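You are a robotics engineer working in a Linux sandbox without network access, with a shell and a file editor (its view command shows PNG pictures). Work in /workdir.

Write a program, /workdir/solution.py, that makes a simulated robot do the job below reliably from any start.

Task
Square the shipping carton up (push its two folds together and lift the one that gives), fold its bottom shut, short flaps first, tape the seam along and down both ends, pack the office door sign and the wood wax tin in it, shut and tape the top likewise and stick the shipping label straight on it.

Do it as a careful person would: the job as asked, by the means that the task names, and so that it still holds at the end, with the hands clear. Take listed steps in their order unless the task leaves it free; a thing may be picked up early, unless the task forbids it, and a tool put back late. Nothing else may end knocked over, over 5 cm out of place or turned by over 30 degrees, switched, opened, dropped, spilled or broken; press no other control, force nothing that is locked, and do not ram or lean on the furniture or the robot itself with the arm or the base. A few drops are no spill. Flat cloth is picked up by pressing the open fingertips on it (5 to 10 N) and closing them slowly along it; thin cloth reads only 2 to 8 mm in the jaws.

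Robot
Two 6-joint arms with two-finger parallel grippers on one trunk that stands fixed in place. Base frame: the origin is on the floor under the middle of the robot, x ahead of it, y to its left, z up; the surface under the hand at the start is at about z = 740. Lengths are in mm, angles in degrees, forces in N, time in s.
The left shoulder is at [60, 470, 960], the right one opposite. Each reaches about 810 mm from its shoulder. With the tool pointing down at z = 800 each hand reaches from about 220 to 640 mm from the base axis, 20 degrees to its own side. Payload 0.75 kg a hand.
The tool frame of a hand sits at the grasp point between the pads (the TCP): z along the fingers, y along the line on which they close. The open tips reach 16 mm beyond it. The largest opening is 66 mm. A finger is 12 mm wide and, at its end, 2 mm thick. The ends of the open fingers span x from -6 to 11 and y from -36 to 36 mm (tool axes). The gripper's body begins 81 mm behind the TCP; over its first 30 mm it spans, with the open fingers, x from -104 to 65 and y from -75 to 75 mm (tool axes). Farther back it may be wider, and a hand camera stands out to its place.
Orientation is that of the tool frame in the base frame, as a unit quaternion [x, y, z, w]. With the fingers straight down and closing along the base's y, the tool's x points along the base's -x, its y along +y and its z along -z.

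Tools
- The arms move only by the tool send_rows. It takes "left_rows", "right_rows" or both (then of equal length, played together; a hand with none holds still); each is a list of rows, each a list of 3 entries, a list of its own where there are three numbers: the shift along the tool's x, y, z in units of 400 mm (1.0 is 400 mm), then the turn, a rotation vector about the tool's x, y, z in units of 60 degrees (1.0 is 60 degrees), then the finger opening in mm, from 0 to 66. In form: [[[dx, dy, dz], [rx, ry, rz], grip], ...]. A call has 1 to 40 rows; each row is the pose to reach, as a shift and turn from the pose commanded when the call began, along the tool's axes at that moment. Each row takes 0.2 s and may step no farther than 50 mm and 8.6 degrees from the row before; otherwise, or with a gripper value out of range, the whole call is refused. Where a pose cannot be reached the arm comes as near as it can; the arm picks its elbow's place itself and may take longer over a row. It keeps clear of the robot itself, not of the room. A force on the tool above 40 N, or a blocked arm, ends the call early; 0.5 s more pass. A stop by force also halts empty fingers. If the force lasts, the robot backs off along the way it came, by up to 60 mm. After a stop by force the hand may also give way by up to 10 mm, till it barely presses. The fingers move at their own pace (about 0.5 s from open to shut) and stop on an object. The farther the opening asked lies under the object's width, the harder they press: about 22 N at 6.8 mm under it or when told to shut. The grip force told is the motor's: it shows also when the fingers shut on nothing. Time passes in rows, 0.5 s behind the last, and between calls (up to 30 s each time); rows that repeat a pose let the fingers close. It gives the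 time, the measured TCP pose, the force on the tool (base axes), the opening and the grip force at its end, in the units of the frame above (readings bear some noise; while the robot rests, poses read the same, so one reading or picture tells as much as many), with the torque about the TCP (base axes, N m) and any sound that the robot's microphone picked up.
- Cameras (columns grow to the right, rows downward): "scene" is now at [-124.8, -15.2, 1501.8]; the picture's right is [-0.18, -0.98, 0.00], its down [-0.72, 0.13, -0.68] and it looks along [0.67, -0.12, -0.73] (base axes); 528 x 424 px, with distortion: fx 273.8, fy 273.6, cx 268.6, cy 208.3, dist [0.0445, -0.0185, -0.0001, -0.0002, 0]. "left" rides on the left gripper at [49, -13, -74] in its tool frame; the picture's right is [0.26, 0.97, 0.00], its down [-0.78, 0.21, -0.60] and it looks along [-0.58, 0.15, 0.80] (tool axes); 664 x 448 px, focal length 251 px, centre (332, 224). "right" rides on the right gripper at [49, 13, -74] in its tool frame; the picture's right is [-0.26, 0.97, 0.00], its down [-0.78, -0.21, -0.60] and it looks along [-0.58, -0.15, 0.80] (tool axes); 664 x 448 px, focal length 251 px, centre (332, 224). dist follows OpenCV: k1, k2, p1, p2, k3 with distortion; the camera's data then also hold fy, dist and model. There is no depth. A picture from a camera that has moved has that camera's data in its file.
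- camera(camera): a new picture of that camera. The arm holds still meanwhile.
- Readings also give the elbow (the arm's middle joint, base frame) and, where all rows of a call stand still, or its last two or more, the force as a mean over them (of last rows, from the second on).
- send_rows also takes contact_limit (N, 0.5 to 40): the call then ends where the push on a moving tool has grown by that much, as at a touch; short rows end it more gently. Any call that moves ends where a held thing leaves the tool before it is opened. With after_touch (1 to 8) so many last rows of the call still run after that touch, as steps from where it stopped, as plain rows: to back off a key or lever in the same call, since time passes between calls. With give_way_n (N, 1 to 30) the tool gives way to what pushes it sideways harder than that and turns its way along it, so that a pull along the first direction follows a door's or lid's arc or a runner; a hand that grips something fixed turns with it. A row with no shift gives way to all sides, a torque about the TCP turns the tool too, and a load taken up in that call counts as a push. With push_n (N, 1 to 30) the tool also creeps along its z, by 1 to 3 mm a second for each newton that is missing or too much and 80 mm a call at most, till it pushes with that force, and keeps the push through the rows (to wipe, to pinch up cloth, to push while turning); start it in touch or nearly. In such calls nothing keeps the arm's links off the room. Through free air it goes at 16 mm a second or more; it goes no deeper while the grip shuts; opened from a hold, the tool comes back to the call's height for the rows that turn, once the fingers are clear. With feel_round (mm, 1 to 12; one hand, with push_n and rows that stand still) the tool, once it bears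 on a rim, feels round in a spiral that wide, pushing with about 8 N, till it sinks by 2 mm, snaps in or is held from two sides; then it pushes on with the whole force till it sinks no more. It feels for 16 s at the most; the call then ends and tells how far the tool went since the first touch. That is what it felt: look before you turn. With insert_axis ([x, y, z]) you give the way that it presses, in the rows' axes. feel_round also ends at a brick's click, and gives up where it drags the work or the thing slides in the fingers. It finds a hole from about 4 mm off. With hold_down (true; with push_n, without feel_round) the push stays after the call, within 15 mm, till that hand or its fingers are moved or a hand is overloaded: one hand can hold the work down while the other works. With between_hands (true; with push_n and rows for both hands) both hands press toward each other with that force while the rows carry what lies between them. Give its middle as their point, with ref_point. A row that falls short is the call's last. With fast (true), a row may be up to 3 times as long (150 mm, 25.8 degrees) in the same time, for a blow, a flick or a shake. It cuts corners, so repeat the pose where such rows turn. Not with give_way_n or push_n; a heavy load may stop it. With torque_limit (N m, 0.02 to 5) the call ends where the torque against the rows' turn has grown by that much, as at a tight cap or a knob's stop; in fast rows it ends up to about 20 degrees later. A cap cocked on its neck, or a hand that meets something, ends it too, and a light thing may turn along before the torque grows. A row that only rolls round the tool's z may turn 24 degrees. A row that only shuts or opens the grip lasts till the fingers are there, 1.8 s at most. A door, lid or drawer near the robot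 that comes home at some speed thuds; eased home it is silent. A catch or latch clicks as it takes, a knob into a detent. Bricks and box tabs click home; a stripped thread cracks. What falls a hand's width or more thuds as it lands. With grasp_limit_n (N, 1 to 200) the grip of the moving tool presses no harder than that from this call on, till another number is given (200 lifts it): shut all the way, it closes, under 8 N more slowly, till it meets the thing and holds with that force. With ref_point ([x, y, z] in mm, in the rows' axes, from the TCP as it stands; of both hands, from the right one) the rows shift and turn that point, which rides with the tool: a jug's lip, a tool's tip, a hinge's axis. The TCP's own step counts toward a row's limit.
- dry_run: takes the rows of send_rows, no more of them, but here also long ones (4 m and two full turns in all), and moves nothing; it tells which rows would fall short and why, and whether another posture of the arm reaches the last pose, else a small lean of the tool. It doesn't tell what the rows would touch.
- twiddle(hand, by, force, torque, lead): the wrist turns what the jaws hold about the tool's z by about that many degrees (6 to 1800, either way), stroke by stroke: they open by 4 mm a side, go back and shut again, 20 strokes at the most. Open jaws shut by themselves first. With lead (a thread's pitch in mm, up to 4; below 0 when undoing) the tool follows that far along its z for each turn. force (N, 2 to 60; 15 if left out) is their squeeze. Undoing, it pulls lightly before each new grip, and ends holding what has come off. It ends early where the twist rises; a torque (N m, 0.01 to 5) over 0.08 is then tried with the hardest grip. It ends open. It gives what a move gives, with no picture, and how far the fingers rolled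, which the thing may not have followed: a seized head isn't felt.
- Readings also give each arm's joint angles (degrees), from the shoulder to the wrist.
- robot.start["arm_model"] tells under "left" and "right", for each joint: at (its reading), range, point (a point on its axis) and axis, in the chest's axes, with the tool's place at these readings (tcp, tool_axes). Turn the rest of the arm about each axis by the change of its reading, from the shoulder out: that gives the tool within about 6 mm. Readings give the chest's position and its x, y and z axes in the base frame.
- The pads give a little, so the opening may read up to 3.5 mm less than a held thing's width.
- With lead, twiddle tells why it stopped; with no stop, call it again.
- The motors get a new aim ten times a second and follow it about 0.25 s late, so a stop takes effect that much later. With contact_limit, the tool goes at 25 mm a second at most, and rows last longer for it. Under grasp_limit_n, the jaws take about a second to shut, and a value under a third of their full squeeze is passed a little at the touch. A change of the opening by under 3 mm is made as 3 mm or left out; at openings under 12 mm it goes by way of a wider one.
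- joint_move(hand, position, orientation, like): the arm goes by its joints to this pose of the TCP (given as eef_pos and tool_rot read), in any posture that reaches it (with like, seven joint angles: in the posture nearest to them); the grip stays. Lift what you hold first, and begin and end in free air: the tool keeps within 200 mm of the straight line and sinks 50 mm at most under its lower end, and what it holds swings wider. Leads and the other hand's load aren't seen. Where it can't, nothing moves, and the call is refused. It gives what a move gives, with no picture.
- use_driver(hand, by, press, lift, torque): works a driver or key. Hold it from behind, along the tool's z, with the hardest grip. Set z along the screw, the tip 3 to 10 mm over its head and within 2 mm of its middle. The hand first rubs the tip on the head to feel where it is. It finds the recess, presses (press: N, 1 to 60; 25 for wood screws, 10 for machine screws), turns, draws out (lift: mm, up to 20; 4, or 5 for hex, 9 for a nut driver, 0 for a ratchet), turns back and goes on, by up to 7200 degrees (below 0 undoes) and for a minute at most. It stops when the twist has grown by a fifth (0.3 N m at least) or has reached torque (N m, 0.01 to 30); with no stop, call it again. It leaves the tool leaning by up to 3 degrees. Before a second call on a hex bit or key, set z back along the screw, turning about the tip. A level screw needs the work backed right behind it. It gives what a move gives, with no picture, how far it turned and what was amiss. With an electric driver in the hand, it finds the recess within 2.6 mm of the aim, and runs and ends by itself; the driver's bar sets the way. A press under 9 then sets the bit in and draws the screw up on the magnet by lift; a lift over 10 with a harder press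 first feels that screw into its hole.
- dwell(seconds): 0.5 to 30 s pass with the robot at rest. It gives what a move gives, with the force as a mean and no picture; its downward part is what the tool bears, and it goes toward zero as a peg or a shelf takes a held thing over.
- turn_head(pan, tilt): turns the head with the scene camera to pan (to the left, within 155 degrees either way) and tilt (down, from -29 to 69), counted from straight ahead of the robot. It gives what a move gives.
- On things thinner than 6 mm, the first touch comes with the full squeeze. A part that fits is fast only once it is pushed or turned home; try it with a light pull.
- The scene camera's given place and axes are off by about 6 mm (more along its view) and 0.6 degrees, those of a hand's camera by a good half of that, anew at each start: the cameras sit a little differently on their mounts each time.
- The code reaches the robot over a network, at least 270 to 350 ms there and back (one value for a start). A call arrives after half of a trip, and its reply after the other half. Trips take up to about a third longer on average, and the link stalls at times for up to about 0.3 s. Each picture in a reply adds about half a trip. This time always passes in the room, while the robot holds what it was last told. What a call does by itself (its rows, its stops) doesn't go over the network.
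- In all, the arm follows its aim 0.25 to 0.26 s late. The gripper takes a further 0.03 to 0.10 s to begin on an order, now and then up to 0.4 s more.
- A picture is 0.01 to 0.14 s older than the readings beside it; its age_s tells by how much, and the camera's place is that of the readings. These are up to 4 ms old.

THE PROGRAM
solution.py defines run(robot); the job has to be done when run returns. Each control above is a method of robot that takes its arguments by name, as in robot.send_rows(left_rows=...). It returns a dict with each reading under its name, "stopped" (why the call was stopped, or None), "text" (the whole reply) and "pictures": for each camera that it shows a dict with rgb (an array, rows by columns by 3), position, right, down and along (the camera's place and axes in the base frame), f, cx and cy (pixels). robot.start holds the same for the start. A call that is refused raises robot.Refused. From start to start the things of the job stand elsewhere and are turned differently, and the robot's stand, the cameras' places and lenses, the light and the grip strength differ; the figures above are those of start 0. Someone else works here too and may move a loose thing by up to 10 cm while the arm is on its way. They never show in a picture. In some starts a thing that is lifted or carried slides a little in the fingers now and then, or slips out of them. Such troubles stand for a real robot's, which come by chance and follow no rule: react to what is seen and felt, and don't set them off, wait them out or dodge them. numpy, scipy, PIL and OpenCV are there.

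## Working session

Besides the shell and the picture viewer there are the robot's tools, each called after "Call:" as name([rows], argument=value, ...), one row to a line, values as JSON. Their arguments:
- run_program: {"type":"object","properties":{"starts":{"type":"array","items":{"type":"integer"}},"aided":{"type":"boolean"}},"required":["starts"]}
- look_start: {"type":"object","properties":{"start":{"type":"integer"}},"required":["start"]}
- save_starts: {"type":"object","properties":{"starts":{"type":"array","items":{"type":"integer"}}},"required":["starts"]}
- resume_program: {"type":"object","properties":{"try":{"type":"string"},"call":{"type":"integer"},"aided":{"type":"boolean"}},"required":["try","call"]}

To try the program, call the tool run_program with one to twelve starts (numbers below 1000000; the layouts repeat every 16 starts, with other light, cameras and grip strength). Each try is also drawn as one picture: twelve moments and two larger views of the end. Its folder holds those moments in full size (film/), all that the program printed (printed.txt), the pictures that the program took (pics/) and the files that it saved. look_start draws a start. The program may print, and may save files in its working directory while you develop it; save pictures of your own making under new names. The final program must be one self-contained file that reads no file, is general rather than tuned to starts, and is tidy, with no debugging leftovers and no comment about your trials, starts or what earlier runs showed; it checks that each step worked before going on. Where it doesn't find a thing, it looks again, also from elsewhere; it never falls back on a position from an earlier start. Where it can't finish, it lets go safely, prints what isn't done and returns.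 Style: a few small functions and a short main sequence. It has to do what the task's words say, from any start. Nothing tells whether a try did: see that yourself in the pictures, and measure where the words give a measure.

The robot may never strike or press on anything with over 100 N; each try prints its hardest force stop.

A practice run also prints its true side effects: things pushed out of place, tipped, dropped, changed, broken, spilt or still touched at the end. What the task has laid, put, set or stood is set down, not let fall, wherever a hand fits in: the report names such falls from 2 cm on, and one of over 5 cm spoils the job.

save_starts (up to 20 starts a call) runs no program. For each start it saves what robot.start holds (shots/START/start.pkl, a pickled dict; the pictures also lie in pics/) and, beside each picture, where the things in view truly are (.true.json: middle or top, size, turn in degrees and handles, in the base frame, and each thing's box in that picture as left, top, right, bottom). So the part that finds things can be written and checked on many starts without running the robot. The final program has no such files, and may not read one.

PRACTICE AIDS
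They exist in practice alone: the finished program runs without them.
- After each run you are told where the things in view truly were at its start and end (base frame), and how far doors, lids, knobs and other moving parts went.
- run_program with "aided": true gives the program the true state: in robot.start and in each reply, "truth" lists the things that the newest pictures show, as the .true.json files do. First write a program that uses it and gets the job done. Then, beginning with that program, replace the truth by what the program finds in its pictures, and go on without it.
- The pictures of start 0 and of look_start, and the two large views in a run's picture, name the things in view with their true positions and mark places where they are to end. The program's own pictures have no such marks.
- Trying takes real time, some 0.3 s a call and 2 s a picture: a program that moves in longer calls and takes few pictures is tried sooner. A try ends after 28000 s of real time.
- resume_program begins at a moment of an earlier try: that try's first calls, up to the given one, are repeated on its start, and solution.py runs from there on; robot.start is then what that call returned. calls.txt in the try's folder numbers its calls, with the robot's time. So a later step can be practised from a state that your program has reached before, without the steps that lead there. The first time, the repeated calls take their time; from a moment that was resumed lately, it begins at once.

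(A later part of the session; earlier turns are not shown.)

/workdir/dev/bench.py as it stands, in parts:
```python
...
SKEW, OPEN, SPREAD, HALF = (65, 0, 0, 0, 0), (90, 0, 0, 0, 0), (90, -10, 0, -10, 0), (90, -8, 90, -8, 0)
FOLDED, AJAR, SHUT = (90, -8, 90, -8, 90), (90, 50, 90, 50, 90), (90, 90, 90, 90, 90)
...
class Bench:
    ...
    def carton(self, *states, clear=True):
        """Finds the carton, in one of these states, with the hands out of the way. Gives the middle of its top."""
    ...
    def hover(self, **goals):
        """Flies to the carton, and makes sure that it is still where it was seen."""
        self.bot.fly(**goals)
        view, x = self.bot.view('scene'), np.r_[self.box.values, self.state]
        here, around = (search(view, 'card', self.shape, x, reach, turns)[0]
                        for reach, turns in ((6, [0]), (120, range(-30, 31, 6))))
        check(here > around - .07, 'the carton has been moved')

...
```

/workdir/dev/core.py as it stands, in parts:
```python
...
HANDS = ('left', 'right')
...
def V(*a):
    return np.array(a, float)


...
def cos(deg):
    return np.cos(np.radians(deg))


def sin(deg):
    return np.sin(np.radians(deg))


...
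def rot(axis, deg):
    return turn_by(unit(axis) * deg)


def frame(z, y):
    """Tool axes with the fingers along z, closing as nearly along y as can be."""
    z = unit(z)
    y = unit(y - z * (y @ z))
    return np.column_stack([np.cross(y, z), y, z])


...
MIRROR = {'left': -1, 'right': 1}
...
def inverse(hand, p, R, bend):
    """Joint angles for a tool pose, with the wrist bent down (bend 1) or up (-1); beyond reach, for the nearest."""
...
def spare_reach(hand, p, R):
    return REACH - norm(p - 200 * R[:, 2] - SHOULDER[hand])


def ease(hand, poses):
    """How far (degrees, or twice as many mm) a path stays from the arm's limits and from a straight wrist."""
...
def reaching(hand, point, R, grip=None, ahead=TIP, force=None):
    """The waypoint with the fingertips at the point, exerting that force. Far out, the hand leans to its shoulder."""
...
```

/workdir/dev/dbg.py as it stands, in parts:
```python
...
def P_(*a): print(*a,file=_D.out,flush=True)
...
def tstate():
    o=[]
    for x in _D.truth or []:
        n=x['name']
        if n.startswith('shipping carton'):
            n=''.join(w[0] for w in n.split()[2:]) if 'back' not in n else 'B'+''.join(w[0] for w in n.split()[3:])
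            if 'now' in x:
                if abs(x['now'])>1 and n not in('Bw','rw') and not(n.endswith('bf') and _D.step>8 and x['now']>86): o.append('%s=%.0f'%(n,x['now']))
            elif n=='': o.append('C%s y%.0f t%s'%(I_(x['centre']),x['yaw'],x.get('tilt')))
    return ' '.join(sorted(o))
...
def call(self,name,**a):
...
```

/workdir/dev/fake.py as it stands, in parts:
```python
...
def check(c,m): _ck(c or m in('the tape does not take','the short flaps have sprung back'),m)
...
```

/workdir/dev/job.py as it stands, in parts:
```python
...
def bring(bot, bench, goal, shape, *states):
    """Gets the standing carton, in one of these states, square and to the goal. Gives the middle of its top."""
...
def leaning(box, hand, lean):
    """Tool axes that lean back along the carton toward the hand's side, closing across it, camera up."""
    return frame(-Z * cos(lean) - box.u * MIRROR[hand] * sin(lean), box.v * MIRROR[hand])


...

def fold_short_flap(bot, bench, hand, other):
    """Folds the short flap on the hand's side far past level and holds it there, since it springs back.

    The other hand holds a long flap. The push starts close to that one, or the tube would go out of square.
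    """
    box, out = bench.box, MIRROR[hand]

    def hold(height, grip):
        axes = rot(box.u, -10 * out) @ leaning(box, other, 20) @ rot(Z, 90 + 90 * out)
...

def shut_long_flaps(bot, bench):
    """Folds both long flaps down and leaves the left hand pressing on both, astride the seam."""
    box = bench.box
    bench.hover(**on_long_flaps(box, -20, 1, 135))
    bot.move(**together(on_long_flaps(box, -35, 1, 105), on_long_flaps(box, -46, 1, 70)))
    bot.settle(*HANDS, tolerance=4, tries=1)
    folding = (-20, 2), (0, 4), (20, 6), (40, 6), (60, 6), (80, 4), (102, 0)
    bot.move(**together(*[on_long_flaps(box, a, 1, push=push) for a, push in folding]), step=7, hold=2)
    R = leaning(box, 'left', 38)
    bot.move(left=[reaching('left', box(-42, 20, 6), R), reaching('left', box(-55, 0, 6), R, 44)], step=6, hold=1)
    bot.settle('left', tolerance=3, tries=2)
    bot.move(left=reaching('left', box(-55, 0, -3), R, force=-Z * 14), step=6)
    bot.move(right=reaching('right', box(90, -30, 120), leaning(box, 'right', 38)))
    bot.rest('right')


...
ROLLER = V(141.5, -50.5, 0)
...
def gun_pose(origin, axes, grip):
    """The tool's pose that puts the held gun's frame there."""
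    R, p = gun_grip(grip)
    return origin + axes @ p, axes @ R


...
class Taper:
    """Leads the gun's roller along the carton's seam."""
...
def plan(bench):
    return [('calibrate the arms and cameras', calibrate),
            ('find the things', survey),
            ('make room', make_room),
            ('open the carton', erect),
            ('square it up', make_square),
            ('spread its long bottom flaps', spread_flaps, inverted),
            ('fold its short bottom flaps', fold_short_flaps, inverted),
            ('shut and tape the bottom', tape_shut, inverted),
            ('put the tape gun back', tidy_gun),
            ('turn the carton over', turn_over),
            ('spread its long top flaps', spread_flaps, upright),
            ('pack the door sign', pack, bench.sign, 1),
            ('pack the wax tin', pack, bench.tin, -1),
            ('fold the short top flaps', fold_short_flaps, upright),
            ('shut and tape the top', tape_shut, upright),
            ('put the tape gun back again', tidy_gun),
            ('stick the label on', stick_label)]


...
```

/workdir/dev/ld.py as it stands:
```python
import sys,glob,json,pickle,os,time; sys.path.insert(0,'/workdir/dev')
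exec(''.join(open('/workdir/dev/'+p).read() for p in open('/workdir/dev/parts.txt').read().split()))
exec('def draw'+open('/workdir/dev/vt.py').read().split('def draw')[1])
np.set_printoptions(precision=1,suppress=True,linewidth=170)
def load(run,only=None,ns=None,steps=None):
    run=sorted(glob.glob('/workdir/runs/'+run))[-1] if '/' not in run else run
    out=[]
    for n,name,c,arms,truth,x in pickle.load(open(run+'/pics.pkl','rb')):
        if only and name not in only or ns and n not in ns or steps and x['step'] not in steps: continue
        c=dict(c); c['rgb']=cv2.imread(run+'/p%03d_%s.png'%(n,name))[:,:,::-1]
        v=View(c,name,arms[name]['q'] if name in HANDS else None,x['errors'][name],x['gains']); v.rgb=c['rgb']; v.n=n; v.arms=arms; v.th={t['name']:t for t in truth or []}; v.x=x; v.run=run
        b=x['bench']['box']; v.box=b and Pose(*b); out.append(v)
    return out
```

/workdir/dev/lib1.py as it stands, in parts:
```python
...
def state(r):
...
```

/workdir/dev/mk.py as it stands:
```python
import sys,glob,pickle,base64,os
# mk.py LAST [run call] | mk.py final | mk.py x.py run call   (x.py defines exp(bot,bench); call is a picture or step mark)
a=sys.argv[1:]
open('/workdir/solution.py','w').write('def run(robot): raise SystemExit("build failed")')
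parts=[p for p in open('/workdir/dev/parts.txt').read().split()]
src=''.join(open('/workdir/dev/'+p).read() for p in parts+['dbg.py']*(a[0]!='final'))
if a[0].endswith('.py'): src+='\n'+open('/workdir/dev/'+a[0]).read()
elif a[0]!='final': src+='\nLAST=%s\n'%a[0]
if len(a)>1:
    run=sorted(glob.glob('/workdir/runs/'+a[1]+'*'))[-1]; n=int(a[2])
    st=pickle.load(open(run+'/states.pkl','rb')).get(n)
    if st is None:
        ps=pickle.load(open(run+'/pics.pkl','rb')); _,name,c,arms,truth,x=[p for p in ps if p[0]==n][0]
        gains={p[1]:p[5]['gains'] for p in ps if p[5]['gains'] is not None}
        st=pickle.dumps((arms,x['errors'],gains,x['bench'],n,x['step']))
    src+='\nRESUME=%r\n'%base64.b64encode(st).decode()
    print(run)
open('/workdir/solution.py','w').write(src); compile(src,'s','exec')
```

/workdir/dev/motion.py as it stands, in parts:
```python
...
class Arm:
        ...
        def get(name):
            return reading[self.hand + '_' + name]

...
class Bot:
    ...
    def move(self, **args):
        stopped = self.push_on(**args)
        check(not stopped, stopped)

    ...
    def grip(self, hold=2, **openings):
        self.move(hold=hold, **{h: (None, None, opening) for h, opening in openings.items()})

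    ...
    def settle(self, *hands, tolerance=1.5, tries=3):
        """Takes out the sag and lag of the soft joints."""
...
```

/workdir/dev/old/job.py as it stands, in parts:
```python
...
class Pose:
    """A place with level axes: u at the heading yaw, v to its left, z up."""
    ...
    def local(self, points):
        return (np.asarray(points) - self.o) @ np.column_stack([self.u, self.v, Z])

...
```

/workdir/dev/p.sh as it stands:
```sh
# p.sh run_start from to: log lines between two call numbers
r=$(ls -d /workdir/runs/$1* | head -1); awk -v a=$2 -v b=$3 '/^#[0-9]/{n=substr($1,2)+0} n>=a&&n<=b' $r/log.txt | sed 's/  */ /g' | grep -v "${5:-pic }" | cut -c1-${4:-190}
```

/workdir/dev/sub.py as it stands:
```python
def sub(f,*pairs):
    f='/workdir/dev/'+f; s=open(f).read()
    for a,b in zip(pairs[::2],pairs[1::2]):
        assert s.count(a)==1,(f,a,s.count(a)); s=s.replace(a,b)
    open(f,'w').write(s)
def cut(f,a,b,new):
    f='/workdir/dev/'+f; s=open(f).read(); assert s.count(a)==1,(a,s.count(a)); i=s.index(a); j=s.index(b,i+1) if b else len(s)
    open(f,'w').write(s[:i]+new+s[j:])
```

```bash
cd /workdir/dev; python3 - <<'E'
from sub import sub,cut
cut('job.py','def fold_short_flap(bot','def shut_long_flaps','''def fold_short_flap(bot, bench, shape, hand):
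    """Folds the short flap on the hand's side, the right one first, far past level, since it springs back.

    The other hand holds the carton in line with the push, or the tube would go out of square: the first time by the
    opposite short flap, the second time by a long one.
    """
    if hand == 'right':
        box = bring(bot, bench, bench.site, shape, SKEW, SPREAD, HALF)
        other, grasp, axes, aside, result = 'left', box(-111, 0, 44), frame(-Z, box.u), 0, HALF
    else:
        box = bring(bot, bench, bench.site, shape, HALF, FOLDED)
        other, grasp, axes, aside, result = 'right', box(70, -85, 44), rot(box.u, 10) @ leaning(box, 'right', 20), -45, FOLDED
    axes, out = max((axes, axes @ rot(Z, 180)), key=lambda R: min(ease(other, [reaching(other, grasp, R)]), 7)), MIRROR[hand]

    def hold(height, grip):
        return reaching(other, grasp - axes[:, 2] * height, axes, grip, 0)

    def at(u, share, z, lean=0, push=0):
        return reaching(hand, box(u * out, aside * share, z - 8), leaning(box, hand, lean), 0, force=-box.u * out * push)

    arc = [at(112 - radius * sin(a) + 7 * cos(a), share, radius * cos(a) + 4 * sin(a), 13 - a / 8, push) for a, radius, share, push
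           in ((0, 58, 1, 2), (30, 58, 1, 4), (50, 56, .8, 3), (70, 52, .4, 1), (88, 46, 0, 0))]
    bench.hover(**{hand: at(146, 1, 130, 12), other: hold(85, 48)})
    bot.move(**{hand: at(146, 1, 62, 12), other: hold(0, 48)})
    bot.settle(*HANDS, tolerance=4, tries=2)
    bot.grip(**{other: 0}, hold=3)
    check(bot.arms[other].width > 1.5, 'a flap was missed')
    for w in arc: bot.move(**{hand: w}, step=8)
    bot.move(**{hand: [at(72, 0, -10), at(76, 0, -30), at(83, 0, -43, -3, -4)]}, step=8)
    bot.call('dwell', seconds=9)
    depth = -box.local(bot.arms[hand].tip)[2]
    P_('   depth', depth)
    bot.move(**{hand: [at(78, 0, -30), at(80, 0, 60), at(100, 0, 140, 12)]}, step=20)
    bot.grip(**{other: 40})
    bot.move(**{other: hold(100, 40)})
    check(depth > 38, 'the short flap does not go down')
    bench.carton((shape, SPREAD), (shape, HALF), (shape, FOLDED))
    check(bench.state[3 - out] > 60, 'the short flap has sprung back')


''')
sub('job.py',", 0, HALF\n",", 0\n",", -45, FOLDED\n",", -45\n","aside, result = 'left'","aside = 'left'","aside, result = 'right'","aside = 'right'",
"""            ('fold its short bottom flaps', fold_short_flaps, inverted),
""","""            ('fold the first short bottom flap', fold_short_flap, inverted, 'right'),
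            ('fold the second short bottom flap', fold_short_flap, inverted, 'left'),
""","""            ('fold the short top flaps', fold_short_flaps, upright),
""","""            ('fold the first short top flap', fold_short_flap, upright, 'right'),
            ('fold the second short top flap', fold_short_flap, upright, 'left'),
""")
E
cat > a.py <<'E'
from ld import *
for top in (921,847):
  for x in (340,410):
    for yaw in (-22,-35,-48):
        box=Pose(x,-90,yaw,top); s='%d %d %d'%(top,x,yaw)
        for flip in (0,180):
            R=frame(-Z,box.u)@rot(Z,flip); w=reaching('left',box(-111,0,44),R,0,0); w2=reaching('left',box(-111,0,130),R,0,0)
            s+=' | e%.0f %.0f q %s'%(ease('left',[w]),ease('left',[w2]),inverse('left',*w[:2],1)[3:])
        print(s)
E
python3 a.py; grep -n "step>8\|_D.step" dbg.py | cut -c1-60
```

```text
921 340 -22 | e9 8 q [ -0.   95.2 -40.9] | e9 8 q [ -0.   95.2 139.1]
921 340 -35 | e16 8 q [ -0.   90.9 -55.9] | e16 8 q [ -0.   90.9 124.1]
921 340 -48 | e22 8 q [ -0.   88.6 -71.3] | e22 8 q [ -0.   88.6 108.7]
921 410 -22 | e8 7 q [  0.   88.6 -47.5] | e8 7 q [  0.   88.6 132.5]
921 410 -35 | e8 8 q [ -0.   92.7 -62.6] | e8 8 q [ -0.   92.7 117.4]
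921 410 -48 | e9 9 q [  0.   94.2 -78. ] | e9 9 q [  0.   94.2 102. ]
847 340 -22 | e19 8 q [ -0.   81.6 -40.9] | e19 8 q [ -0.   81.6 139.1]
847 340 -35 | e27 14 q [ -0.   78.1 -55.9] | e27 14 q [ -0.   78.1 124.1]
847 340 -48 | e31 19 q [ -0.   76.1 -71.3] | e31 19 q [ -0.   76.1 108.7]
847 410 -22 | e8 7 q [  0.   86.9 -47.5] | e8 7 q [  0.   86.9 132.5]
847 410 -35 | e13 7 q [ -0.   84.6 -62.6] | e13 7 q [ -0.   84.6 117.4]
847 410 -48 | e18 8 q [ -0.   82.4 -78. ] | e18 8 q [ -0.   82.4 102. ]
19:                if abs(x['now'])>1 and n not in('Bw','rw'
33:        _D.pics.append((_D.n,a['camera'],{k:v for k,v in 
35:        if _D.step: P_('#%d pic %s'%(_D.n,a['camera']))
47:    if _D.step: P_(s,('STOP '+st[11:70]) if st else '',ts
69:    _D.log[_D.n]=_pk.dumps(({h:a.__dict__ for h,a in bot.
132:        arms,bot.errors,bot.gains,s,_D.n,_D.step=_pk.loa
137:        while _D.step<min(len(steps),globals().get('LAST
138:            name,step,*args=steps[_D.step]; _mark(bot,be
143:            _D.step+=1
146:    _mark(bot,bench); P_('=== end %d #%d %.0fs'%(_D.step
```

```bash
cd /workdir/dev; python3 - <<'E'
from sub import sub,cut
sub('job.py',"""    axes, out = max((axes, axes @ rot(Z, 180)), key=lambda R: min(ease(other, [reaching(other, grasp, R)]), 7)), MIRROR[hand]
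""","""    out = MIRROR[hand]
""")
sub('dbg.py','_D.step>8','_D.step>10')
E
cd ..; python3 dev/mk.py 99 075_start13 157
```

```text
/workdir/runs/075_start13
```

Call:
resume_program(try="075_start13", call=157, aided=true)

```text
start 13: the program ran to its end; ended at 661 s after 116 calls; force stops 0; side effects: order box right is still touched; picture: runs/078_start13/film.png
truly, at the start (base frame, mm): shipping carton middle [469.0, -147.0, 742.0], turned -75.0 degrees; office door sign middle [474.0, 88.0, 752.0], turned 19.0 degrees; shipping carton inside top [426.0, -158.0, 818.0], turned -75.0 degrees; wood wax tin middle [444.0, 184.0, 753.0], turned 113.0 degrees; shipping label middle [640.0, 133.0, 815.0], turned -108.0 degrees; shipping carton left bottom flap middle [378.0, -135.0, 748.0], turned to 0.0 degrees (shut 90.0, open 0.0); shipping carton front bottom flap middle [383.0, -170.0, 742.0], turned to 0.0 degrees (shut 90.0, open 0.0); shipping carton left wall middle [460.0, -113.0, 748.0], turned to 2.0 degrees (shut 90.0, open 0.0); shipping carton back bottom flap middle [421.0, -315.0, 751.0], turned to 0.0 degrees (shut 90.0, open 0.0); shipping carton left top flap middle [542.0, -92.0, 748.0], turned to 0.0 degrees (shut 90.0, open 0.0); shipping carton front top flap middle [555.0, -125.0, 742.0], turned to 0.0 degrees (shut 90.0, open 0.0); shipping carton back wall middle [507.0, -292.0, 751.0], turned to 178.0 degrees (shut 90.0, open 0.0); shipping carton back top flap middle [593.0, -270.0, 751.0], turned to 0.0 degrees (shut 90.0, open 0.0)
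truly, at the end (base frame, mm): office door sign middle [559.0, 331.0, 752.0], turned 0.0 degrees; shipping carton inside top [296.0, -45.0, 908.0], turned 150.0 degrees; wood wax tin middle [395.0, 330.0, 753.0], turned 151.0 degrees; shipping label middle [640.0, 133.0, 815.0], turned -108.0 degrees; shipping carton back bottom flap middle [266.0, -86.0, 931.0], turned to 52.5 degrees (shut 90.0, open 0.0); shipping carton back wall middle [270.0, -112.0, 855.0], turned to 90.2 degrees (shut 90.0, open 0.0)
truly, parts that move: shipping carton left bottom flap turns from 90 (shut) to 0 (open) degrees: 0 at the start, -0.1 to 147.7 on the way, 88.8 at the end; shipping carton front bottom flap turns from 90 (shut) to 0 (open) degrees: 0 at the start, -7.8 to 90.3 on the way, 53.2 at the end; shipping carton left wall turns from 90 (shut) to 0 (open) degrees: 2 at the start, 2 to 94.1 on the way, 89.8 at the end; shipping carton back bottom flap turns from 90 (shut) to 0 (open) degrees: 0 at the start, -8.8 to 90.3 on the way, 52.5 at the end; shipping carton left top flap turns from 90 (shut) to 0 (open) degrees: 0 at the start, 0 to 0 on the way, 0 at the end; shipping carton front top flap turns from 90 (shut) to 0 (open) degrees: 0 at the start, -0.7 to 7.3 on the way, 3.4 at the end; shipping carton back wall turns from 90 (shut) to 0 (open) degrees: 178 at the start, 85.9 to 178 on the way, 90.2 at the end; shipping carton back top flap turns from 90 (shut) to 0 (open) degrees: 0 at the start, -6.1 to 2.6 on the way, 0.3 at the end
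Trouble: the tape does not take
Trouble: the carton is not as it should be
FAILED at shut and tape the bottom
step 8 661s
```

```bash
cd /workdir; sh dev/p.sh 078 165 290 165 "pic \|carton L\|withdraw" | sed 's/fold_short_flap/fs/; s/shut_long_flaps/sl/; s/ [A-Za-z]*tf=-\?[0-9]\b//g'
```

```text
#165 381s fs L[328 -12 954] e[1 2 -11] F[-4 7 -3] w48 R[513 -198 985] e[-1 -2 -6] F[-2 -1 0] w0 Bbf=-7 C[451 -32 866] y136 t90 fbf=-8 lw=94
#166 382s fs L[328 -15 953] e[1 -1 -12] F[4 -8 2] w48 R[513 -197 985] e[-1 -1 -6] F[-6 -3 -1] w0 Bbf=-7 C[451 -32 866] y136 t90 fbf=-8 lw=94
#167 383s fs L[327 -14 961] e[0 0 -4] F[4 -9 2] w48 R[514 -195 991] e[1 1 0] F[-6 -3 -2] w0 Bbf=-7 C[451 -32 866] y136 t90 fbf=-8 lw=94
#168 385s fs L[326 -14 961] e[-1 1 -4] F[0 -1 -1] w2 Bbf=-7 C[456 -37 867] y135 t90 fbf=-8 lw=91
#169 387s fs R[498 -175 978] e[8 -4 -9] F[7 3 2] w0 Bbf=-7 C[455 -37 867] y135 t90 fbf=-8 lbf=3 lw=91
#170 389s fs R[478 -156 977] e[15 -12 -5] F[8 -1 3] w0 Bbf=-7 C[451 -36 867] y136 t90 fbf=-8 lbf=28 lw=89 rbf=1
#171 390s fs R[467 -145 965] e[13 -9 -3] F[9 2 4] w0 Bbf=-7 C[451 -36 867] y136 t90 fbf=-8 lbf=50 lw=89 rbf=1
#172 392s fs R[459 -137 950] e[7 -2 0] F[7 2 4] w0 Bbf=-7 C[451 -36 867] y136 t90 fbf=-8 lbf=69 lw=89
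#173 393s fs R[456 -135 936] e[2 4 1] F[4 3 4] w0 Bbf=-7 C[451 -37 867] y136 t90 fbf=-8 lbf=86 lw=89
#174 396s fs R[467 -146 894] e[-8 15 8] F[-3 3 3] w0 Bbf=-7 C[455 -39 867] y136 t90 fbf=-8 lbf=146 lw=90
 depth 44.10206606768543
#176 409s fs R[481 -161 1069] e[2 4 1] F[-5 -2 -2] w0 Bbf=-7 C[455 -38 868] y136 t90 fbf=-8 lbf=89 lw=90 rbf=-2
#177 411s fs L[325 -14 965] e[-2 0 0] F[2 -2 2] w40 Bbf=-7 C[455 -37 866] y136 t90 fbf=-8 lbf=89 lw=90 rbf=-1
#178 413s fs L[327 -18 1056] e[0 -3 -9] F[0 -1 -2] w40 Bbf=-7 C[455 -37 866] y136 t90 fbf=-8 lbf=89 lw=90 rbf=-1
 CARTON inverted 0.82 [405 -93 -45 89 -8 90 -7 -1] err [4 -1 -1] Bbf=-7 C[455 -37 866] y136 t90 lbf=89
=== 7 fold the second short bottom flap #181 421s
 CARTON inverted 0.82 [405 -93 -44 89 -9 90 -7 -2] err [4 -1 0] Bbf=-7 C[455 -37 866] y136 t90 lbf=89
#183 428s swivel L[378 68 1053] e[0 4 -11] F[-4 3 -2] w66 R[430 -252 1056] e[-1 -1 -8] F[-3 -2 -2] w66 Bbf=-7 C[455 -37 866] y136 t90 fbf=-8 lbf=89 lw=90 rbf=-1
#185 430s swivel L[382 51 922] e[3 1 -7] F[0 1 0] w66 R[432 -238 927] e[0 -2 -2] F[1 -1 2] w66 Bbf=-7 C[455 -37 866] y136 t90 fbf=-8 lbf=89 lw=90 rbf=-1
#186 431s swivel L[377 51 917] e[-2 1 -12] F[3 -4 0] w66 Bbf=-7 C[455 -37 866] y136 t90 fbf=-8 lbf=89 lw=90 rbf=-1
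#187 432s swivel L[377 51 923] e[-2 1 -6] F[3 -3 0] w66 Bbf=-7 C[455 -37 866] y136 t90 fbf=-8 lbf=89 lw=90 rbf=-1
#188 436s swivel L[367 20 925] e[4 4 1] F[3 -3 4] w66 R[448 -201 919] e[-3 -4 -5] F[-5 -3 4] w66 Bbf=2 C[452 -28 866] y142 t90 fbf=-5 lbf=89 lw=87
#189 439s swivel L[351 67 1058] e[-2 -5 -6] F[0 -1 -2] w66 R[460 -249 1044] e[0 3 -20] F[0 0 -1] w66 Bbf=-6 C[456 -28 866] y142 t90 fbf=-5 lbf=89 lw=87
 CARTON inverted 0.82 [408 -88 -38 86 -6 90 -5 -1] err [-1 1 0] Bbf=-6 C[456 -28 866] y142 t90
#193 452s fs L[249 228 1057] e[-2 5 -8] F[-1 2 -2] w0 R[424 -229 1036] e[0 -2 -8] F[-4 -2 -2] w48 Bbf=-6 C[456 -28 866] y142 t90 fbf=-5 lbf=89 lw=87
#194 458s fs L[262 20 1050] e[1 3 -10] F[-3 4 -1] w0 R[424 -228 1036] e[0 -1 -8] F[-2 -1 -1] w48 Bbf=-6 C[456 -28 866] y142 t90 fbf=-5 lbf=89 lw=87
#195 461s fs L[264 -29 1048] e[1 1 -10] F[-3 6 -4] w0 R[424 -228 1036] e[0 -1 -8] F[-2 -1 -1] w48 Bbf=-6 C[456 -28 866] y142 t90 fbf=-5 lbf=89 lw=87
#197 463s fs L[263 -29 970] e[0 1 -21] F[3 -6 0] w0 R[409 -199 962] e[-1 -1 -3] F[0 0 1] w48 Bbf=-6 C[456 -28 866] y142 t90 fbf=-5 lbf=89 lw=87
#198 464s fs L[264 -30 980] e[1 0 -11] F[3 -6 1] w0 Bbf=-6 C[456 -28 866] y142 t90 fbf=-5 lbf=89 lw=87
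#199 465s fs L[264 -29 985] e[0 1 -5] F[0 0 -2] w0 R[408 -199 961] e[-2 -1 -4] F[-4 -1 -1] w48 Bbf=-6 C[456 -28 866] y142 t90 fbf=-5 lbf=89 lw=87
#200 467s fs R[407 -199 961] e[-3 -1 -4] F[-3 -1 0] w2 Bbf=-7 C[454 -32 870] y142 t91 fbf=-5 lbf=89 lw=87
#201 468s fs L[283 -47 994] e[-6 -1 7] F[-3 6 -1] w0 Bbf=-7 C[455 -32 870] y142 t91 fbf=-5 lbf=89 lw=87 rbf=3
#202 470s fs L[306 -65 990] e[-10 -3 8] F[-2 0 2] w0 Bbf=-7 C[460 -36 870] y141 t91 fbf=-5 lbf=89 lw=87 rbf=24
#203 472s fs L[319 -70 979] e[-13 -5 10] F[-2 1 2] w0 Bbf=-8 C[463 -37 868] y140 t91 fbf=-5 lbf=89 lw=87 rbf=38
#204 474s fs L[332 -66 966] e[-14 -8 15] F[-2 -2 5] w0 Bbf=-9 C[464 -38 866] y140 t90 fbf=-5 lbf=89 lw=87 rbf=49
#205 475s fs L[342 -52 949] e[-13 -7 15] F[-6 5 3] w0 Bbf=-9 C[464 -37 867] y140 t90 fbf=-5 lbf=89 lw=88 rbf=63
#206 478s fs L[340 -37 899] e[4 0 15] F[3 -2 3] w0 Bbf=-8 C[443 -21 868] y142 t90 fbf=-5 lbf=89 lw=92 rbf=134
 depth 40.48122835172012
#208 491s fs L[329 -25 1063] e[3 -3 -6] F[2 -4 0] w0 Bbf=-8 C[442 -20 868] y143 t90 fbf=-5 lbf=89 lw=92 rbf=82
#209 493s fs R[408 -195 962] e[-2 3 -3] F[0 0 1] w40 Bbf=-6 C[445 -20 866] y143 t90 fbf=-5 lbf=89 lw=92 rbf=82
#210 494s fs R[426 -230 1044] e[-1 2 -14] F[0 0 -3] w40 Bbf=-6 C[445 -20 866] y143 t90 fbf=-5 lbf=89 lw=92 rbf=82
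 CARTON inverted 0.75 [404 -84 -38 90 -7 90 -5 90] err [5 -3 -1] Bbf=-6 C[445 -20 866] y143 t90
=== 8 shut and tape the bottom #214 509s
 CARTON inverted 0.75 [404 -84 -38 91 -7 90 -5 90] err [5 -3 -1] Bbf=-6 C[445 -20 866] y143 t90
 CARTON inverted 0.75 [404 -84 -38 91 -7 90 -5 90] err [5 -3 -1] Bbf=-6 C[445 -20 866] y143 t90
 TAPED 0.0 [0 0 0 1 0 -9 -21 -24 -9 -1 1 1 1 1 -3 0 -1 -1 -1 0 1] mid [99 99 99 99 99 99]
#216 518s sl L[343 250 1054] e[-2 3 -8] F[-2 3 -1] w0 R[335 -194 1047] e[0 -3 -7] F[-4 -2 -2] w0 Bbf=-6 C[445 -20 866] y143 t90 fbf=-5 lbf=89 lw=92 rbf=
#217 524s sl L[452 59 1042] e[-1 3 -13] F[-3 3 0] w0 R[336 -193 1047] e[1 -3 -7] F[-2 -2 -1] w0 Bbf=-6 C[445 -20 866] y143 t90 fbf=-5 lbf=89 lw=92 rbf=8
#218 526s sl L[472 25 1041] e[0 2 -13] F[-2 3 -2] w0 R[336 -193 1047] e[1 -3 -7] F[-2 -2 -1] w0 Bbf=-6 C[445 -20 866] y143 t90 fbf=-5 lbf=89 lw=92 rbf=8
#220 528s sl L[478 26 963] e[1 3 -14] F[-4 4 -2] w0 R[331 -192 976] e[0 -2 -1] F[1 0 2] w0 Bbf=-6 C[445 -20 866] y143 t90 fbf=-5 lbf=89 lw=92 rbf=82
#221 530s sl L[477 22 967] e[-1 -1 -10] F[-3 4 -2] w0 Bbf=-6 C[445 -20 866] y143 t90 fbf=-5 lbf=89 lw=92 rbf=82
#222 537s sl L[411 -50 930] e[15 6 9] F[2 3 6] w0 R[405 -106 933] e[-6 5 11] F[-3 -2 17] w0 Bbf=90 C[440 -9 866] y151 t90 fbf=90 lbf=90 lw=
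#223 540s sl L[369 -38 938] e[16 6 -2] F[7 -3 4] w44 Bbf=90 C[441 -7 866] y151 t90 fbf=81 lbf=90 lw=92 rbf=90
#224 541s sl L[357 -43 936] e[5 1 -3] F[3 2 3] w44 Bbf=90 C[441 -8 866] y151 t90 fbf=84 lbf=90 lw=92 rbf=90
#225 542s sl L[351 -46 938] e[-1 -2 -2] F[4 -3 3] w44 Bbf=90 C[441 -8 866] y151 t90 fbf=83 lbf=90 lw=92 rbf=90
#226 545s sl L[345 -46 931] e[-2 -11 31] F[2 -2 13] w44 Bbf=90 C[441 -8 866] y151 t90 fbf=90 lbf=90 lw=92 rbf=90
#227 547s sl R[464 -169 1036] e[0 1 -17] F[-3 -2 -2] w0 Bbf=90 C[437 -11 867] y151 t90 fbf=90 lbf=90 lw=92 rbf=90
#228 551s sl R[230 -489 1069] e[0 1 -1] F[1 0 2] w0 Bbf=90 C[437 -11 868] y151 t90 fbf=90 lbf=90 lw=92 rbf=90
 CARTON inverted 0.65 [403 -82 -28 92 90 90 90 90] err [4 -3 1] Bbf=90 C[437 -11 868] y151 t90 fbf=90 lbf=90 lw=92 rbf=90
 SIGHT tape gun scene 0.81 [553 -610 0] None
#231 558s close_in R[383 -563 951] e[-5 5 -8] F[-2 1 -1] w60 Bbf=90 C[437 -11 868] y151 t90 fbf=90 lbf=90 lw=92 rbf=90
#232 563s close_in R[503 -626 865] e[-6 1 -8] F[-3 1 0] w60 Bbf=90 C[436 -11 868] y151 t90 fbf=90 lbf=90 lw=92 rbf=90
 SIGHT tape gun right 0.71 [551 -608 0] err [-0.5 -0.4 0.4]
#234 565s take_gun R[506 -625 799] e[-2 0 -2] F[1 0 1] w60 Bbf=90 fbf=90 lbf=90 lw=92 rbf=90
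#235 566s take_gun R[507 -625 798] e[-2 0 -3] F[-1 0 0] w60 Bbf=90 fbf=90 lbf=90 lw=92 rbf=90
#236 567s take_gun R[506 -625 797] e[-2 1 -4] F[-2 0 1] w60 Bbf=90 fbf=90 lbf=90 lw=92 rbf=90
#237 568s take_gun R[507 -624 797] e[-2 1 -4] F[-1 1 1] w60 Bbf=90 fbf=90 lbf=90 lw=92 rbf=90
#238 570s take_gun R[509 -624 766] e[1 2 3] F[0 0 2] w60 Bbf=90 fbf=90 lbf=90 lw=92 rbf=90
#239 572s take_gun R[509 -625 766] e[0 1 3] F[-1 1 2] w22 Bbf=90 fbf=90 lbf=90 lw=92 rbf=90
#240 576s take_gun R[511 -625 1021] e[2 1 -22] F[0 0 -6] w22 Bbf=90 fbf=90 lbf=90 lw=92 rbf=90
#241 583s lay_tape R[555 -441 1080] e[-3 -4 -18] F[-4 2 -5] w22 Bbf=90 fbf=90 lbf=90 lw=92 rbf=90
#242 590s lay_tape R[602 -256 1122] e[1 -3 -21] F[-4 -1 -6] w22 Bbf=90 fbf=90 lbf=90 lw=92 rbf=90
#243 592s lay_tape R[617 -211 1133] e[5 -3 -22] F[-8 -1 -8] w22 Bbf=90 fbf=90 lbf=90 lw=92 rbf=90
 GRIP [ 50.2 -48.8 -6.7 -1.1 -0.8 -1.9] [-0.3 -3.2 -3.5]
#246 595s lay_tape R[618 -247 970] e[9 -18 -20] F[-2 -4 -4] w22 Bbf=90 fbf=90 lbf=90 lw=92 rbf=90
 roller [155 -38 135] [113 -50 -67] true [130 -28 -78] slope 130 box [-11 -8 -5] F[0 -5 -4] w22 
#247 599s lay_tape R[617 -219 981] e[-12 -57 -37] F[14 -6 -3] w25 Bbf=90 fbf=90 lbf=90 lw=92 rbf=90
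 roller [122 -38 135 -7] [96 -24 -51] true [131 -4 -82] slope 123 box [-14 -11 -6] F[15 1 -3] w25 
#248 601s lay_tape R[610 -200 997] e[-22 -56 -55] F[6 -6 -7] w27 Bbf=90 fbf=90 lbf=90 lw=92 rbf=90
 roller [122 -20 131 -7] [86 -12 -42] true [130 6 -77] slope 119 box [-16 -12 -6] F[8 -2 -7] w27 
#249 603s lay_tape R[601 -183 1028] e[-29 -53 -56] F[3 -6 -7] w28 Bbf=90 fbf=90 lbf=90 lw=92 rbf=90
 roller [122 0 126 -7] [81 -5 -25] true [130 11 -58] slope 112 box [-16 -12 -6] F[6 -3 -7] w28 
*** TROUBLE the tape does not take
#250 605s back_off L[327 -53 932] e[-20 -19 32] F[-4 4 15] w44 Bbf=90 fbf=90 lbf=90 lw=92 rbf=90
#251 608s back_off L[317 -36 1017] e[-16 -11 -13] F[0 -1 -2] w44 Bbf=53 fbf=53 lbf=89 lw=90 rbf=87
#252 610s back_off R[641 -157 1063] e[8 -3 -39] F[9 2 -3] w22 Bbf=53 fbf=53 lbf=89 lw=90 rbf=87
#253 616s return_gun R[570 -388 1046] e[1 2 -26] F[5 -1 -4] w22 Bbf=53 fbf=53 lbf=89 lw=90 rbf=87
#254 622s return_gun R[501 -623 1021] e[-1 4 -21] F[1 0 -6] w22 Bbf=53 fbf=53 lbf=89 lw=90 rbf=87
#255 625s return_gun R[499 -625 843] e[-4 2 -9] F[1 0 -3] w22 Bbf=53 fbf=53 lbf=89 lw=90 rbf=87
 GRIP [ 50.2 -52.8 -12.4 -1.9 -0.1 -1.7] [ 0. 0.9 -1.8]
#258 628s return_gun R[494 -623 776] e[-5 4 -11] F[0 -1 -2] w22 Bbf=52 fbf=53 lbf=89 lw=90 rbf=87
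#259 629s return_gun R[494 -626 778] e[-5 2 -9] F[-1 1 -4] w22 Bbf=52 fbf=53 lbf=89 lw=90 rbf=87
#260 631s return_gun R[497 -628 781] e[-2 0 -6] F[0 0 -6] w22 Bbf=52 fbf=53 lbf=89 lw=90 rbf=87
#261 634s return_gun R[499 -629 759] e[0 -1 -12] F[0 0 -6] w22 Bbf=52 fbf=53 lbf=89 lw=90 rbf=87
#262 636s return_gun R[501 -630 763] e[2 -2 -7] F[0 0 -2] w60 Bbf=52 fbf=53 lbf=89 lw=90 rbf=87
#263 638s return_gun R[504 -631 891] e[5 -3 -10] F[0 0 -2] w60 Bbf=52 fbf=53 lbf=89 lw=90 rbf=87
 CARTON inverted 0.51 [316 -53 -25 82 90 92 72 90] err [20 -8 5] Bbf=52
 CARTON inverted 0.51 [316 -53 -25 82 90 92 72 90] err [20 -8 5] Bbf=52
*** TROUBLE the carton is not as it should be
#269 655s back_off L[239 430 1068] e[-1 0 -2] F[1 0 2] w44 Bbf=52
#270 657s back_off L[229 430 1097] e[0 0 -1] F[2 1 2] w44 Bbf=52
#271 658s back_off R[229 -491 1064] e[-1 -1 -6] F[0 -1 -2] w60 Bbf=52
#272 660s back_off R[219 -491 1097] e[0 -1 -1] F[1 1 2] w60 Bbf=52
*** FAILED
=== end 8 #273 661s
```

```bash
cd /workdir; ls runs/078_start13/film; python3 dev/show.py 078 229,244,245,265 2 .9; python3 - <<'E'
import json,glob
for s in (13,0,8,15,4,11,6,10):
    t=json.load(open('/workdir/shots/%d/pics/000_scene.true.json'%s)) if glob.glob('/workdir/shots/%d/pics/000_scene.true.json'%s) else json.load(open(glob.glob('/workdir/shots/%d/**/*scene*.true.json'%s,recursive=True)[0]))
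    t=t if isinstance(t,list) else t.get('things',t)
    print(s,[(x['name'],x.get('centre'),x.get('size'),x.get('yaw')) for x in t if 'carton' not in x['name'] and x['name'] not in('office door sign','wood wax tin','shipping label')])
E
```

```text
00_354s.png
01_379s.png
02_421s.png
03_422s.png
04_446s.png
05_488s.png
06_510s.png
07_551s.png
08_583s.png
09_593s.png
10_626s.png
11_661s.png
/workdir/runs/078_start13 3
13 []
0 [('label feeder', [587.0, 68.0, 777.0], [120.0, 118.0, 75.0], -76.0), ('red tape gun', [443.0, -514.0, 769.0], [307.0, 125.0, 58.0], 5.0), ('leaflet', [779.0, -286.0, 873.0], [420.0, 193.0, 265.0], -99.0)]
8 [('label feeder', [622.0, 167.0, 777.0], [120.0, 118.0, 75.0], -117.0)]
15 [('label feeder', [531.0, 125.0, 777.0], [120.0, 118.0, 75.0], -102.0), ('leaflet', [730.0, -264.0, 873.0], [420.0, 193.0, 265.0], -83.0)]
4 [('label feeder', [564.0, 88.0, 777.0], [120.0, 118.0, 75.0], -106.0), ('red tape gun', [495.0, -493.0, 769.0], [307.0, 125.0, 58.0], 17.0)]
11 [('label feeder', [585.0, 196.0, 777.0], [120.0, 118.0, 75.0], -80.0)]
6 [('label feeder', [574.0, 140.0, 777.0], [120.0, 118.0, 75.0], -115.0), ('red tape gun', [534.0, -641.0, 769.0], [307.0, 125.0, 58.0], 24.0)]
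10 [('label feeder', [616.0, 120.0, 777.0], [120.0, 118.0, 75.0], -126.0)]
```

View /tmp/m.png

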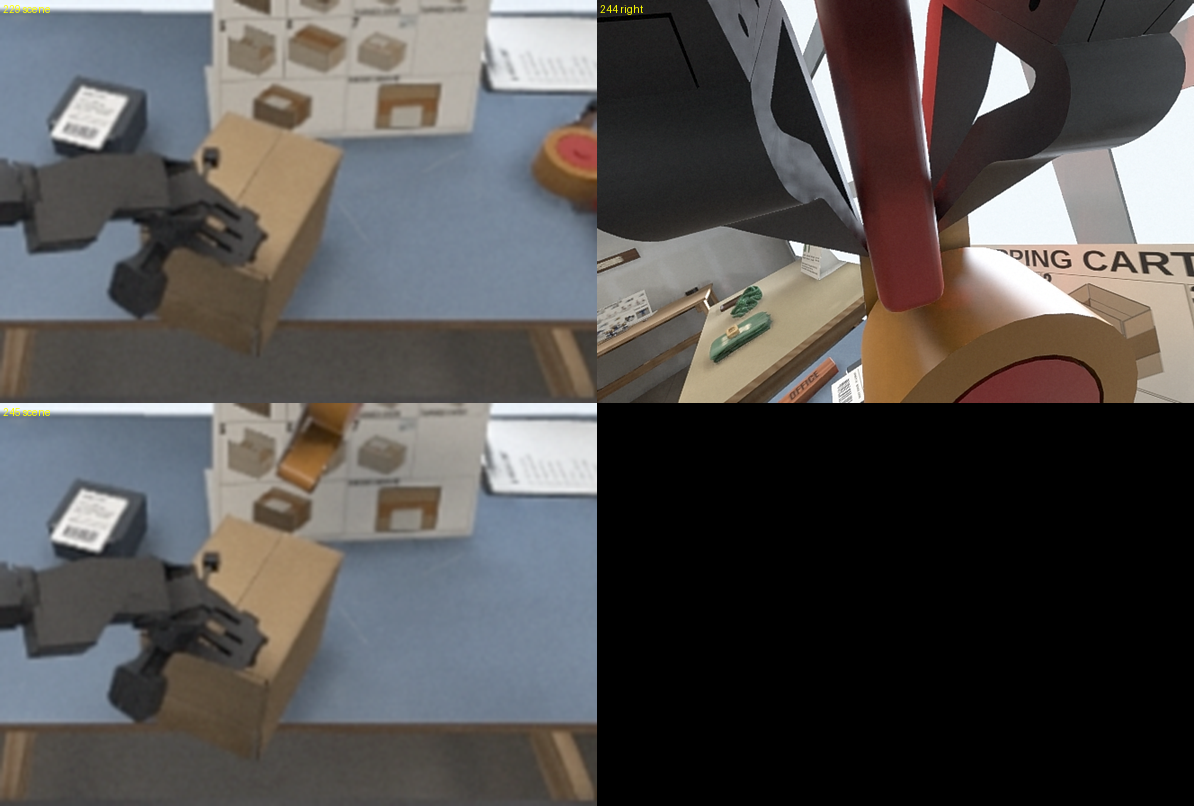

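```bash
cd /workdir/dev; cat > a.py <<'E'
from ld import *
class B: pass
for top in (921,847):
  for x,y in ((340,-90),(370,-90),(403,-82),(403,-130),(403,-170),(370,-130),(340,-130)):
    for yaw in (-28,-35,-45,-55):
        b=B(); b.box=Pose(x,y,yaw,top); b.grip=V(50,-48.8,-6.7,0,0,0); g=Taper(None,b); s='%d %d %d %d'%(top,x,y,yaw)
        for u,z,slope in ((200,60,100),(155,-38,135),(122,-38,135),(122,0,126),(122,28,126),(80,6,108),(0,6,75),(-105,6,43),(-140,0,42),(-124,-55,29),(-175,-45,40),(-170,10,55)):
            box=b.box; xx, yy = box.u * cos(slope) - Z * sin(slope), box.u * sin(slope) + Z * cos(slope)
            axes, roller = np.column_stack([xx, yy, np.cross(xx, yy)]), box(u, 0, z)
            p, R = gun_pose(roller - axes @ ROLLER, axes, b.grip)
            s+=' %4.0f/%-3.0f'%(spare_reach('right',p,R),ease('right',[(p,R)]))
        print(s)
E
python3 a.py
```

```text
921 340 -90 -28  -10/-5   -14/-7    12/6     16/8      5/2     71/36   140/42   112/47    94/43   107/37    86/39    86/43 
921 340 -90 -35   19/9     27/14    52/26    53/26    41/20    97/48   134/45    76/38    55/27    63/28    42/21    51/25 
921 340 -90 -45   61/30    90/38   112/42   106/51    93/47   132/50   123/51    25/12     0/0      3/2    -17/-8     1/1  
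921 340 -90 -55  101/50   155/50   175/54   161/55   147/57   165/43   109/54   -23/-12  -51/-26  -53/-26  -72/-36  -46/-23
921 370 -90 -28  -34/-17  -43/-22  -17/-9   -11/-6   -22/-11   47/24   128/42   116/51    99/47   115/38    93/41    90/45 
921 370 -90 -35   -4/-2    -2/-1    23/11    25/13    14/7     73/37   123/45    78/39    59/29    69/29    49/24    54/27 
921 370 -90 -45   38/19    61/31    83/36    80/40    67/34   109/52   112/50    26/13     3/1      7/4    -13/-6     3/1  
921 370 -90 -55   80/40   127/45   146/49   135/56   121/55   144/45    99/49   -24/-12  -50/-25  -51/-25  -70/-35  -46/-23
921 403 -82 -28  -62/-31  -76/-38  -50/-25  -43/-22  -53/-27   18/9    108/43   110/52    96/48   113/38    92/41    85/42 
921 403 -82 -35  -32/-16  -34/-17  -10/-5    -6/-3   -17/-8    44/22   103/45    72/36    55/27    66/28    46/23    48/24 
921 403 -82 -45   11/6     29/15    51/26    49/24    37/19    81/41    94/47    19/9     -3/-2     2/1    -17/-9    -4/-2 
921 403 -82 -55   54/27    96/39   115/43   105/51    92/46   117/46    81/40   -33/-16  -58/-29  -58/-29  -77/-39  -55/-28
921 403 -130 -28  -54/-27  -72/-36  -45/-22  -36/-18  -47/-23   31/16   136/41   152/56   139/52   160/46   137/50   125/55 
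921 403 -130 -35  -25/-13  -33/-16   -7/-3    -1/-1   -12/-6    57/28   133/42   115/50    98/46   113/38    91/41    89/45 
921 403 -130 -45   17/9     27/14    51/26    51/26    40/20    93/46   125/46    62/31    41/21    49/24    29/14    38/19 
921 403 -130 -55   59/30    91/38   112/42   106/51    93/47   128/49   113/52    11/6    -13/-7   -11/-6   -31/-15  -12/-6 
921 403 -170 -28  -49/-25  -71/-36  -43/-21  -33/-17  -44/-22   39/19   157/40   186/57   174/52   198/49   173/51   157/56 
921 403 -170 -35  -22/-11  -34/-17   -7/-3     0/0    -11/-5    64/32   155/41   150/51   134/47   152/44   129/45   123/51 
921 403 -170 -45   19/9     23/11    48/24    50/25    39/19    99/50   148/44    98/43    78/38    88/33    67/33    73/36 
921 403 -170 -55   60/30    84/37   107/41   103/48    90/45   135/52   138/49    48/24    24/12    28/14     8/4     24/12 
921 370 -130 -28  -27/-13  -40/-20  -13/-6    -6/-3   -16/-8    58/29   152/41   150/52   135/48   153/45   130/46   123/51 
921 370 -130 -35    2/1     -0/-0    26/13    29/15    18/9     84/42   148/43   114/46    95/42   108/37    86/39    88/44 
921 370 -130 -45   43/21    59/30    83/36    82/41    69/35   119/55   139/47    63/31    40/20    46/23    26/13    38/19 
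921 370 -130 -55   84/42   122/44   144/48   135/54   122/51   154/47   126/54    13/7    -13/-6   -11/-6   -31/-16  -10/-5 
921 340 -130 -28   -3/-1   -11/-5    16/8     22/11    11/5     83/41   164/41   147/48   129/44   145/41   122/43   119/48 
921 340 -130 -35   25/13    29/14    55/27    57/28    45/22   107/54   160/44   111/42    90/38   101/35    79/37    85/42 
921 340 -130 -45   66/33    88/38   112/42   109/47    95/44   142/53   150/49    61/31    37/19    42/21    21/11    36/18 
921 340 -130 -55  105/53   150/49   172/53   162/55   147/52   176/46   137/56    14/7    -14/-7   -13/-7   -33/-17  -10/-5 
847 340 -90 -28   29/15    -2/-1    25/12    39/20    32/16   107/50   185/29   141/49   121/44   117/30   104/34   121/51 
847 340 -90 -35   61/30    41/19    66/25    78/36    69/35   134/48   179/32   103/42    79/36    72/22    59/25    83/42 
847 340 -90 -45  106/53   105/32   128/36   134/47   125/49   173/39   167/39    50/25    23/11    11/5     -2/-1    31/15 
847 340 -90 -55  150/46   173/43   193/46   193/48   182/50   209/31   151/47    -1/-0   -31/-15  -45/-23  -58/-29  -19/-9 
847 370 -90 -28    4/2    -31/-16   -4/-2    11/5      3/2     81/41   172/28   145/50   126/45   125/31   112/36   125/52 
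847 370 -90 -35   35/18    11/6     37/18    49/25    41/21   109/50   166/31   106/42    84/37    78/23    66/27    86/43 
847 370 -90 -45   81/41    76/27    98/31   106/42    97/43   148/41   155/38    51/25    25/13    15/7      3/1     32/16 
847 370 -90 -55  127/48   144/39   164/42   165/49   155/52   185/33   140/45    -1/-0   -30/-15  -44/-22  -56/-28  -19/-9 
847 403 -82 -28  -26/-13  -65/-32  -38/-19  -22/-11  -29/-15   50/25   150/29   139/49   123/44   123/31   111/36   120/51 
847 403 -82 -35    6/3    -22/-11    3/2     16/8      9/4     78/39   145/32    99/41    79/36    75/22    63/26    80/40 
847 403 -82 -45   52/26    43/19    65/24    74/35    65/33   118/44   135/37    43/22    19/9     10/5     -2/-1    25/12 
847 403 -82 -55   99/49   111/33   131/37   133/47   124/49   156/35   121/45   -11/-5   -38/-19  -51/-26  -63/-32  -28/-14
847 403 -130 -28  -17/-9   -60/-30  -33/-16  -15/-7   -22/-11   64/32   181/27   184/53   168/53   171/38   157/44   163/51 
847 403 -130 -35   14/7    -20/-10    6/3     22/11    14/7     91/46   177/28   145/50   125/45   123/30   110/35   124/52 
847 403 -130 -45   59/29    41/19    66/25    76/35    68/34   130/47   169/33    89/39    65/33    58/19    45/22    70/35 
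847 403 -130 -55  104/52   106/32   129/36   134/47   125/49   169/38   156/40    36/18     9/4     -3/-2   -16/-8    17/9  
847 403 -170 -28  -12/-6   -60/-30  -31/-15  -12/-6   -19/-10   72/36   204/26   221/52   206/57   210/43   196/50   198/50 
847 403 -170 -35   17/9    -22/-11    6/3     23/11    15/8     99/48   202/27   182/57   163/52   163/36   149/42   160/56 
847 403 -170 -45   60/30    37/18    63/24    75/35    67/33   137/50   195/31   127/46   104/41    98/26    85/31   107/48 
847 403 -170 -55  105/52    99/31   123/35   131/46   121/48   175/41   183/37    74/36    47/24    37/14    24/12    55/27 
847 370 -130 -28   12/6    -28/-14    0/0     17/8      9/5     93/47   199/27   182/57   164/52   164/37   150/42   161/55 
847 370 -130 -35   42/21    13/6     39/18    53/27    45/23   120/52   194/29   143/49   122/44   118/30   104/34   123/51 
847 370 -130 -45   86/43    74/26    98/31   108/42    99/43   159/44   184/35    89/39    64/32    55/18    42/21    70/35 
847 370 -130 -55  131/50   139/38   161/41   165/53   155/55   196/36   170/42    38/19     9/5     -4/-2   -16/-8    19/9  
847 340 -130 -28   37/19     2/1     30/15    46/23    38/19   119/52   213/27   178/54   158/50   155/35   142/41   156/56 
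847 340 -130 -35   68/34    42/19    69/25    82/37    74/37   146/50   207/30   140/49   117/43   111/29    97/33   119/50 
847 340 -130 -45  111/56   103/32   128/36   137/47   127/49   184/42   196/37    88/39    61/30    51/17    37/19    68/34 
847 340 -130 -55  155/49   168/43   190/46   193/52   183/55   221/34   182/44    38/19     8/4     -6/-3   -19/-9    19/10 
```

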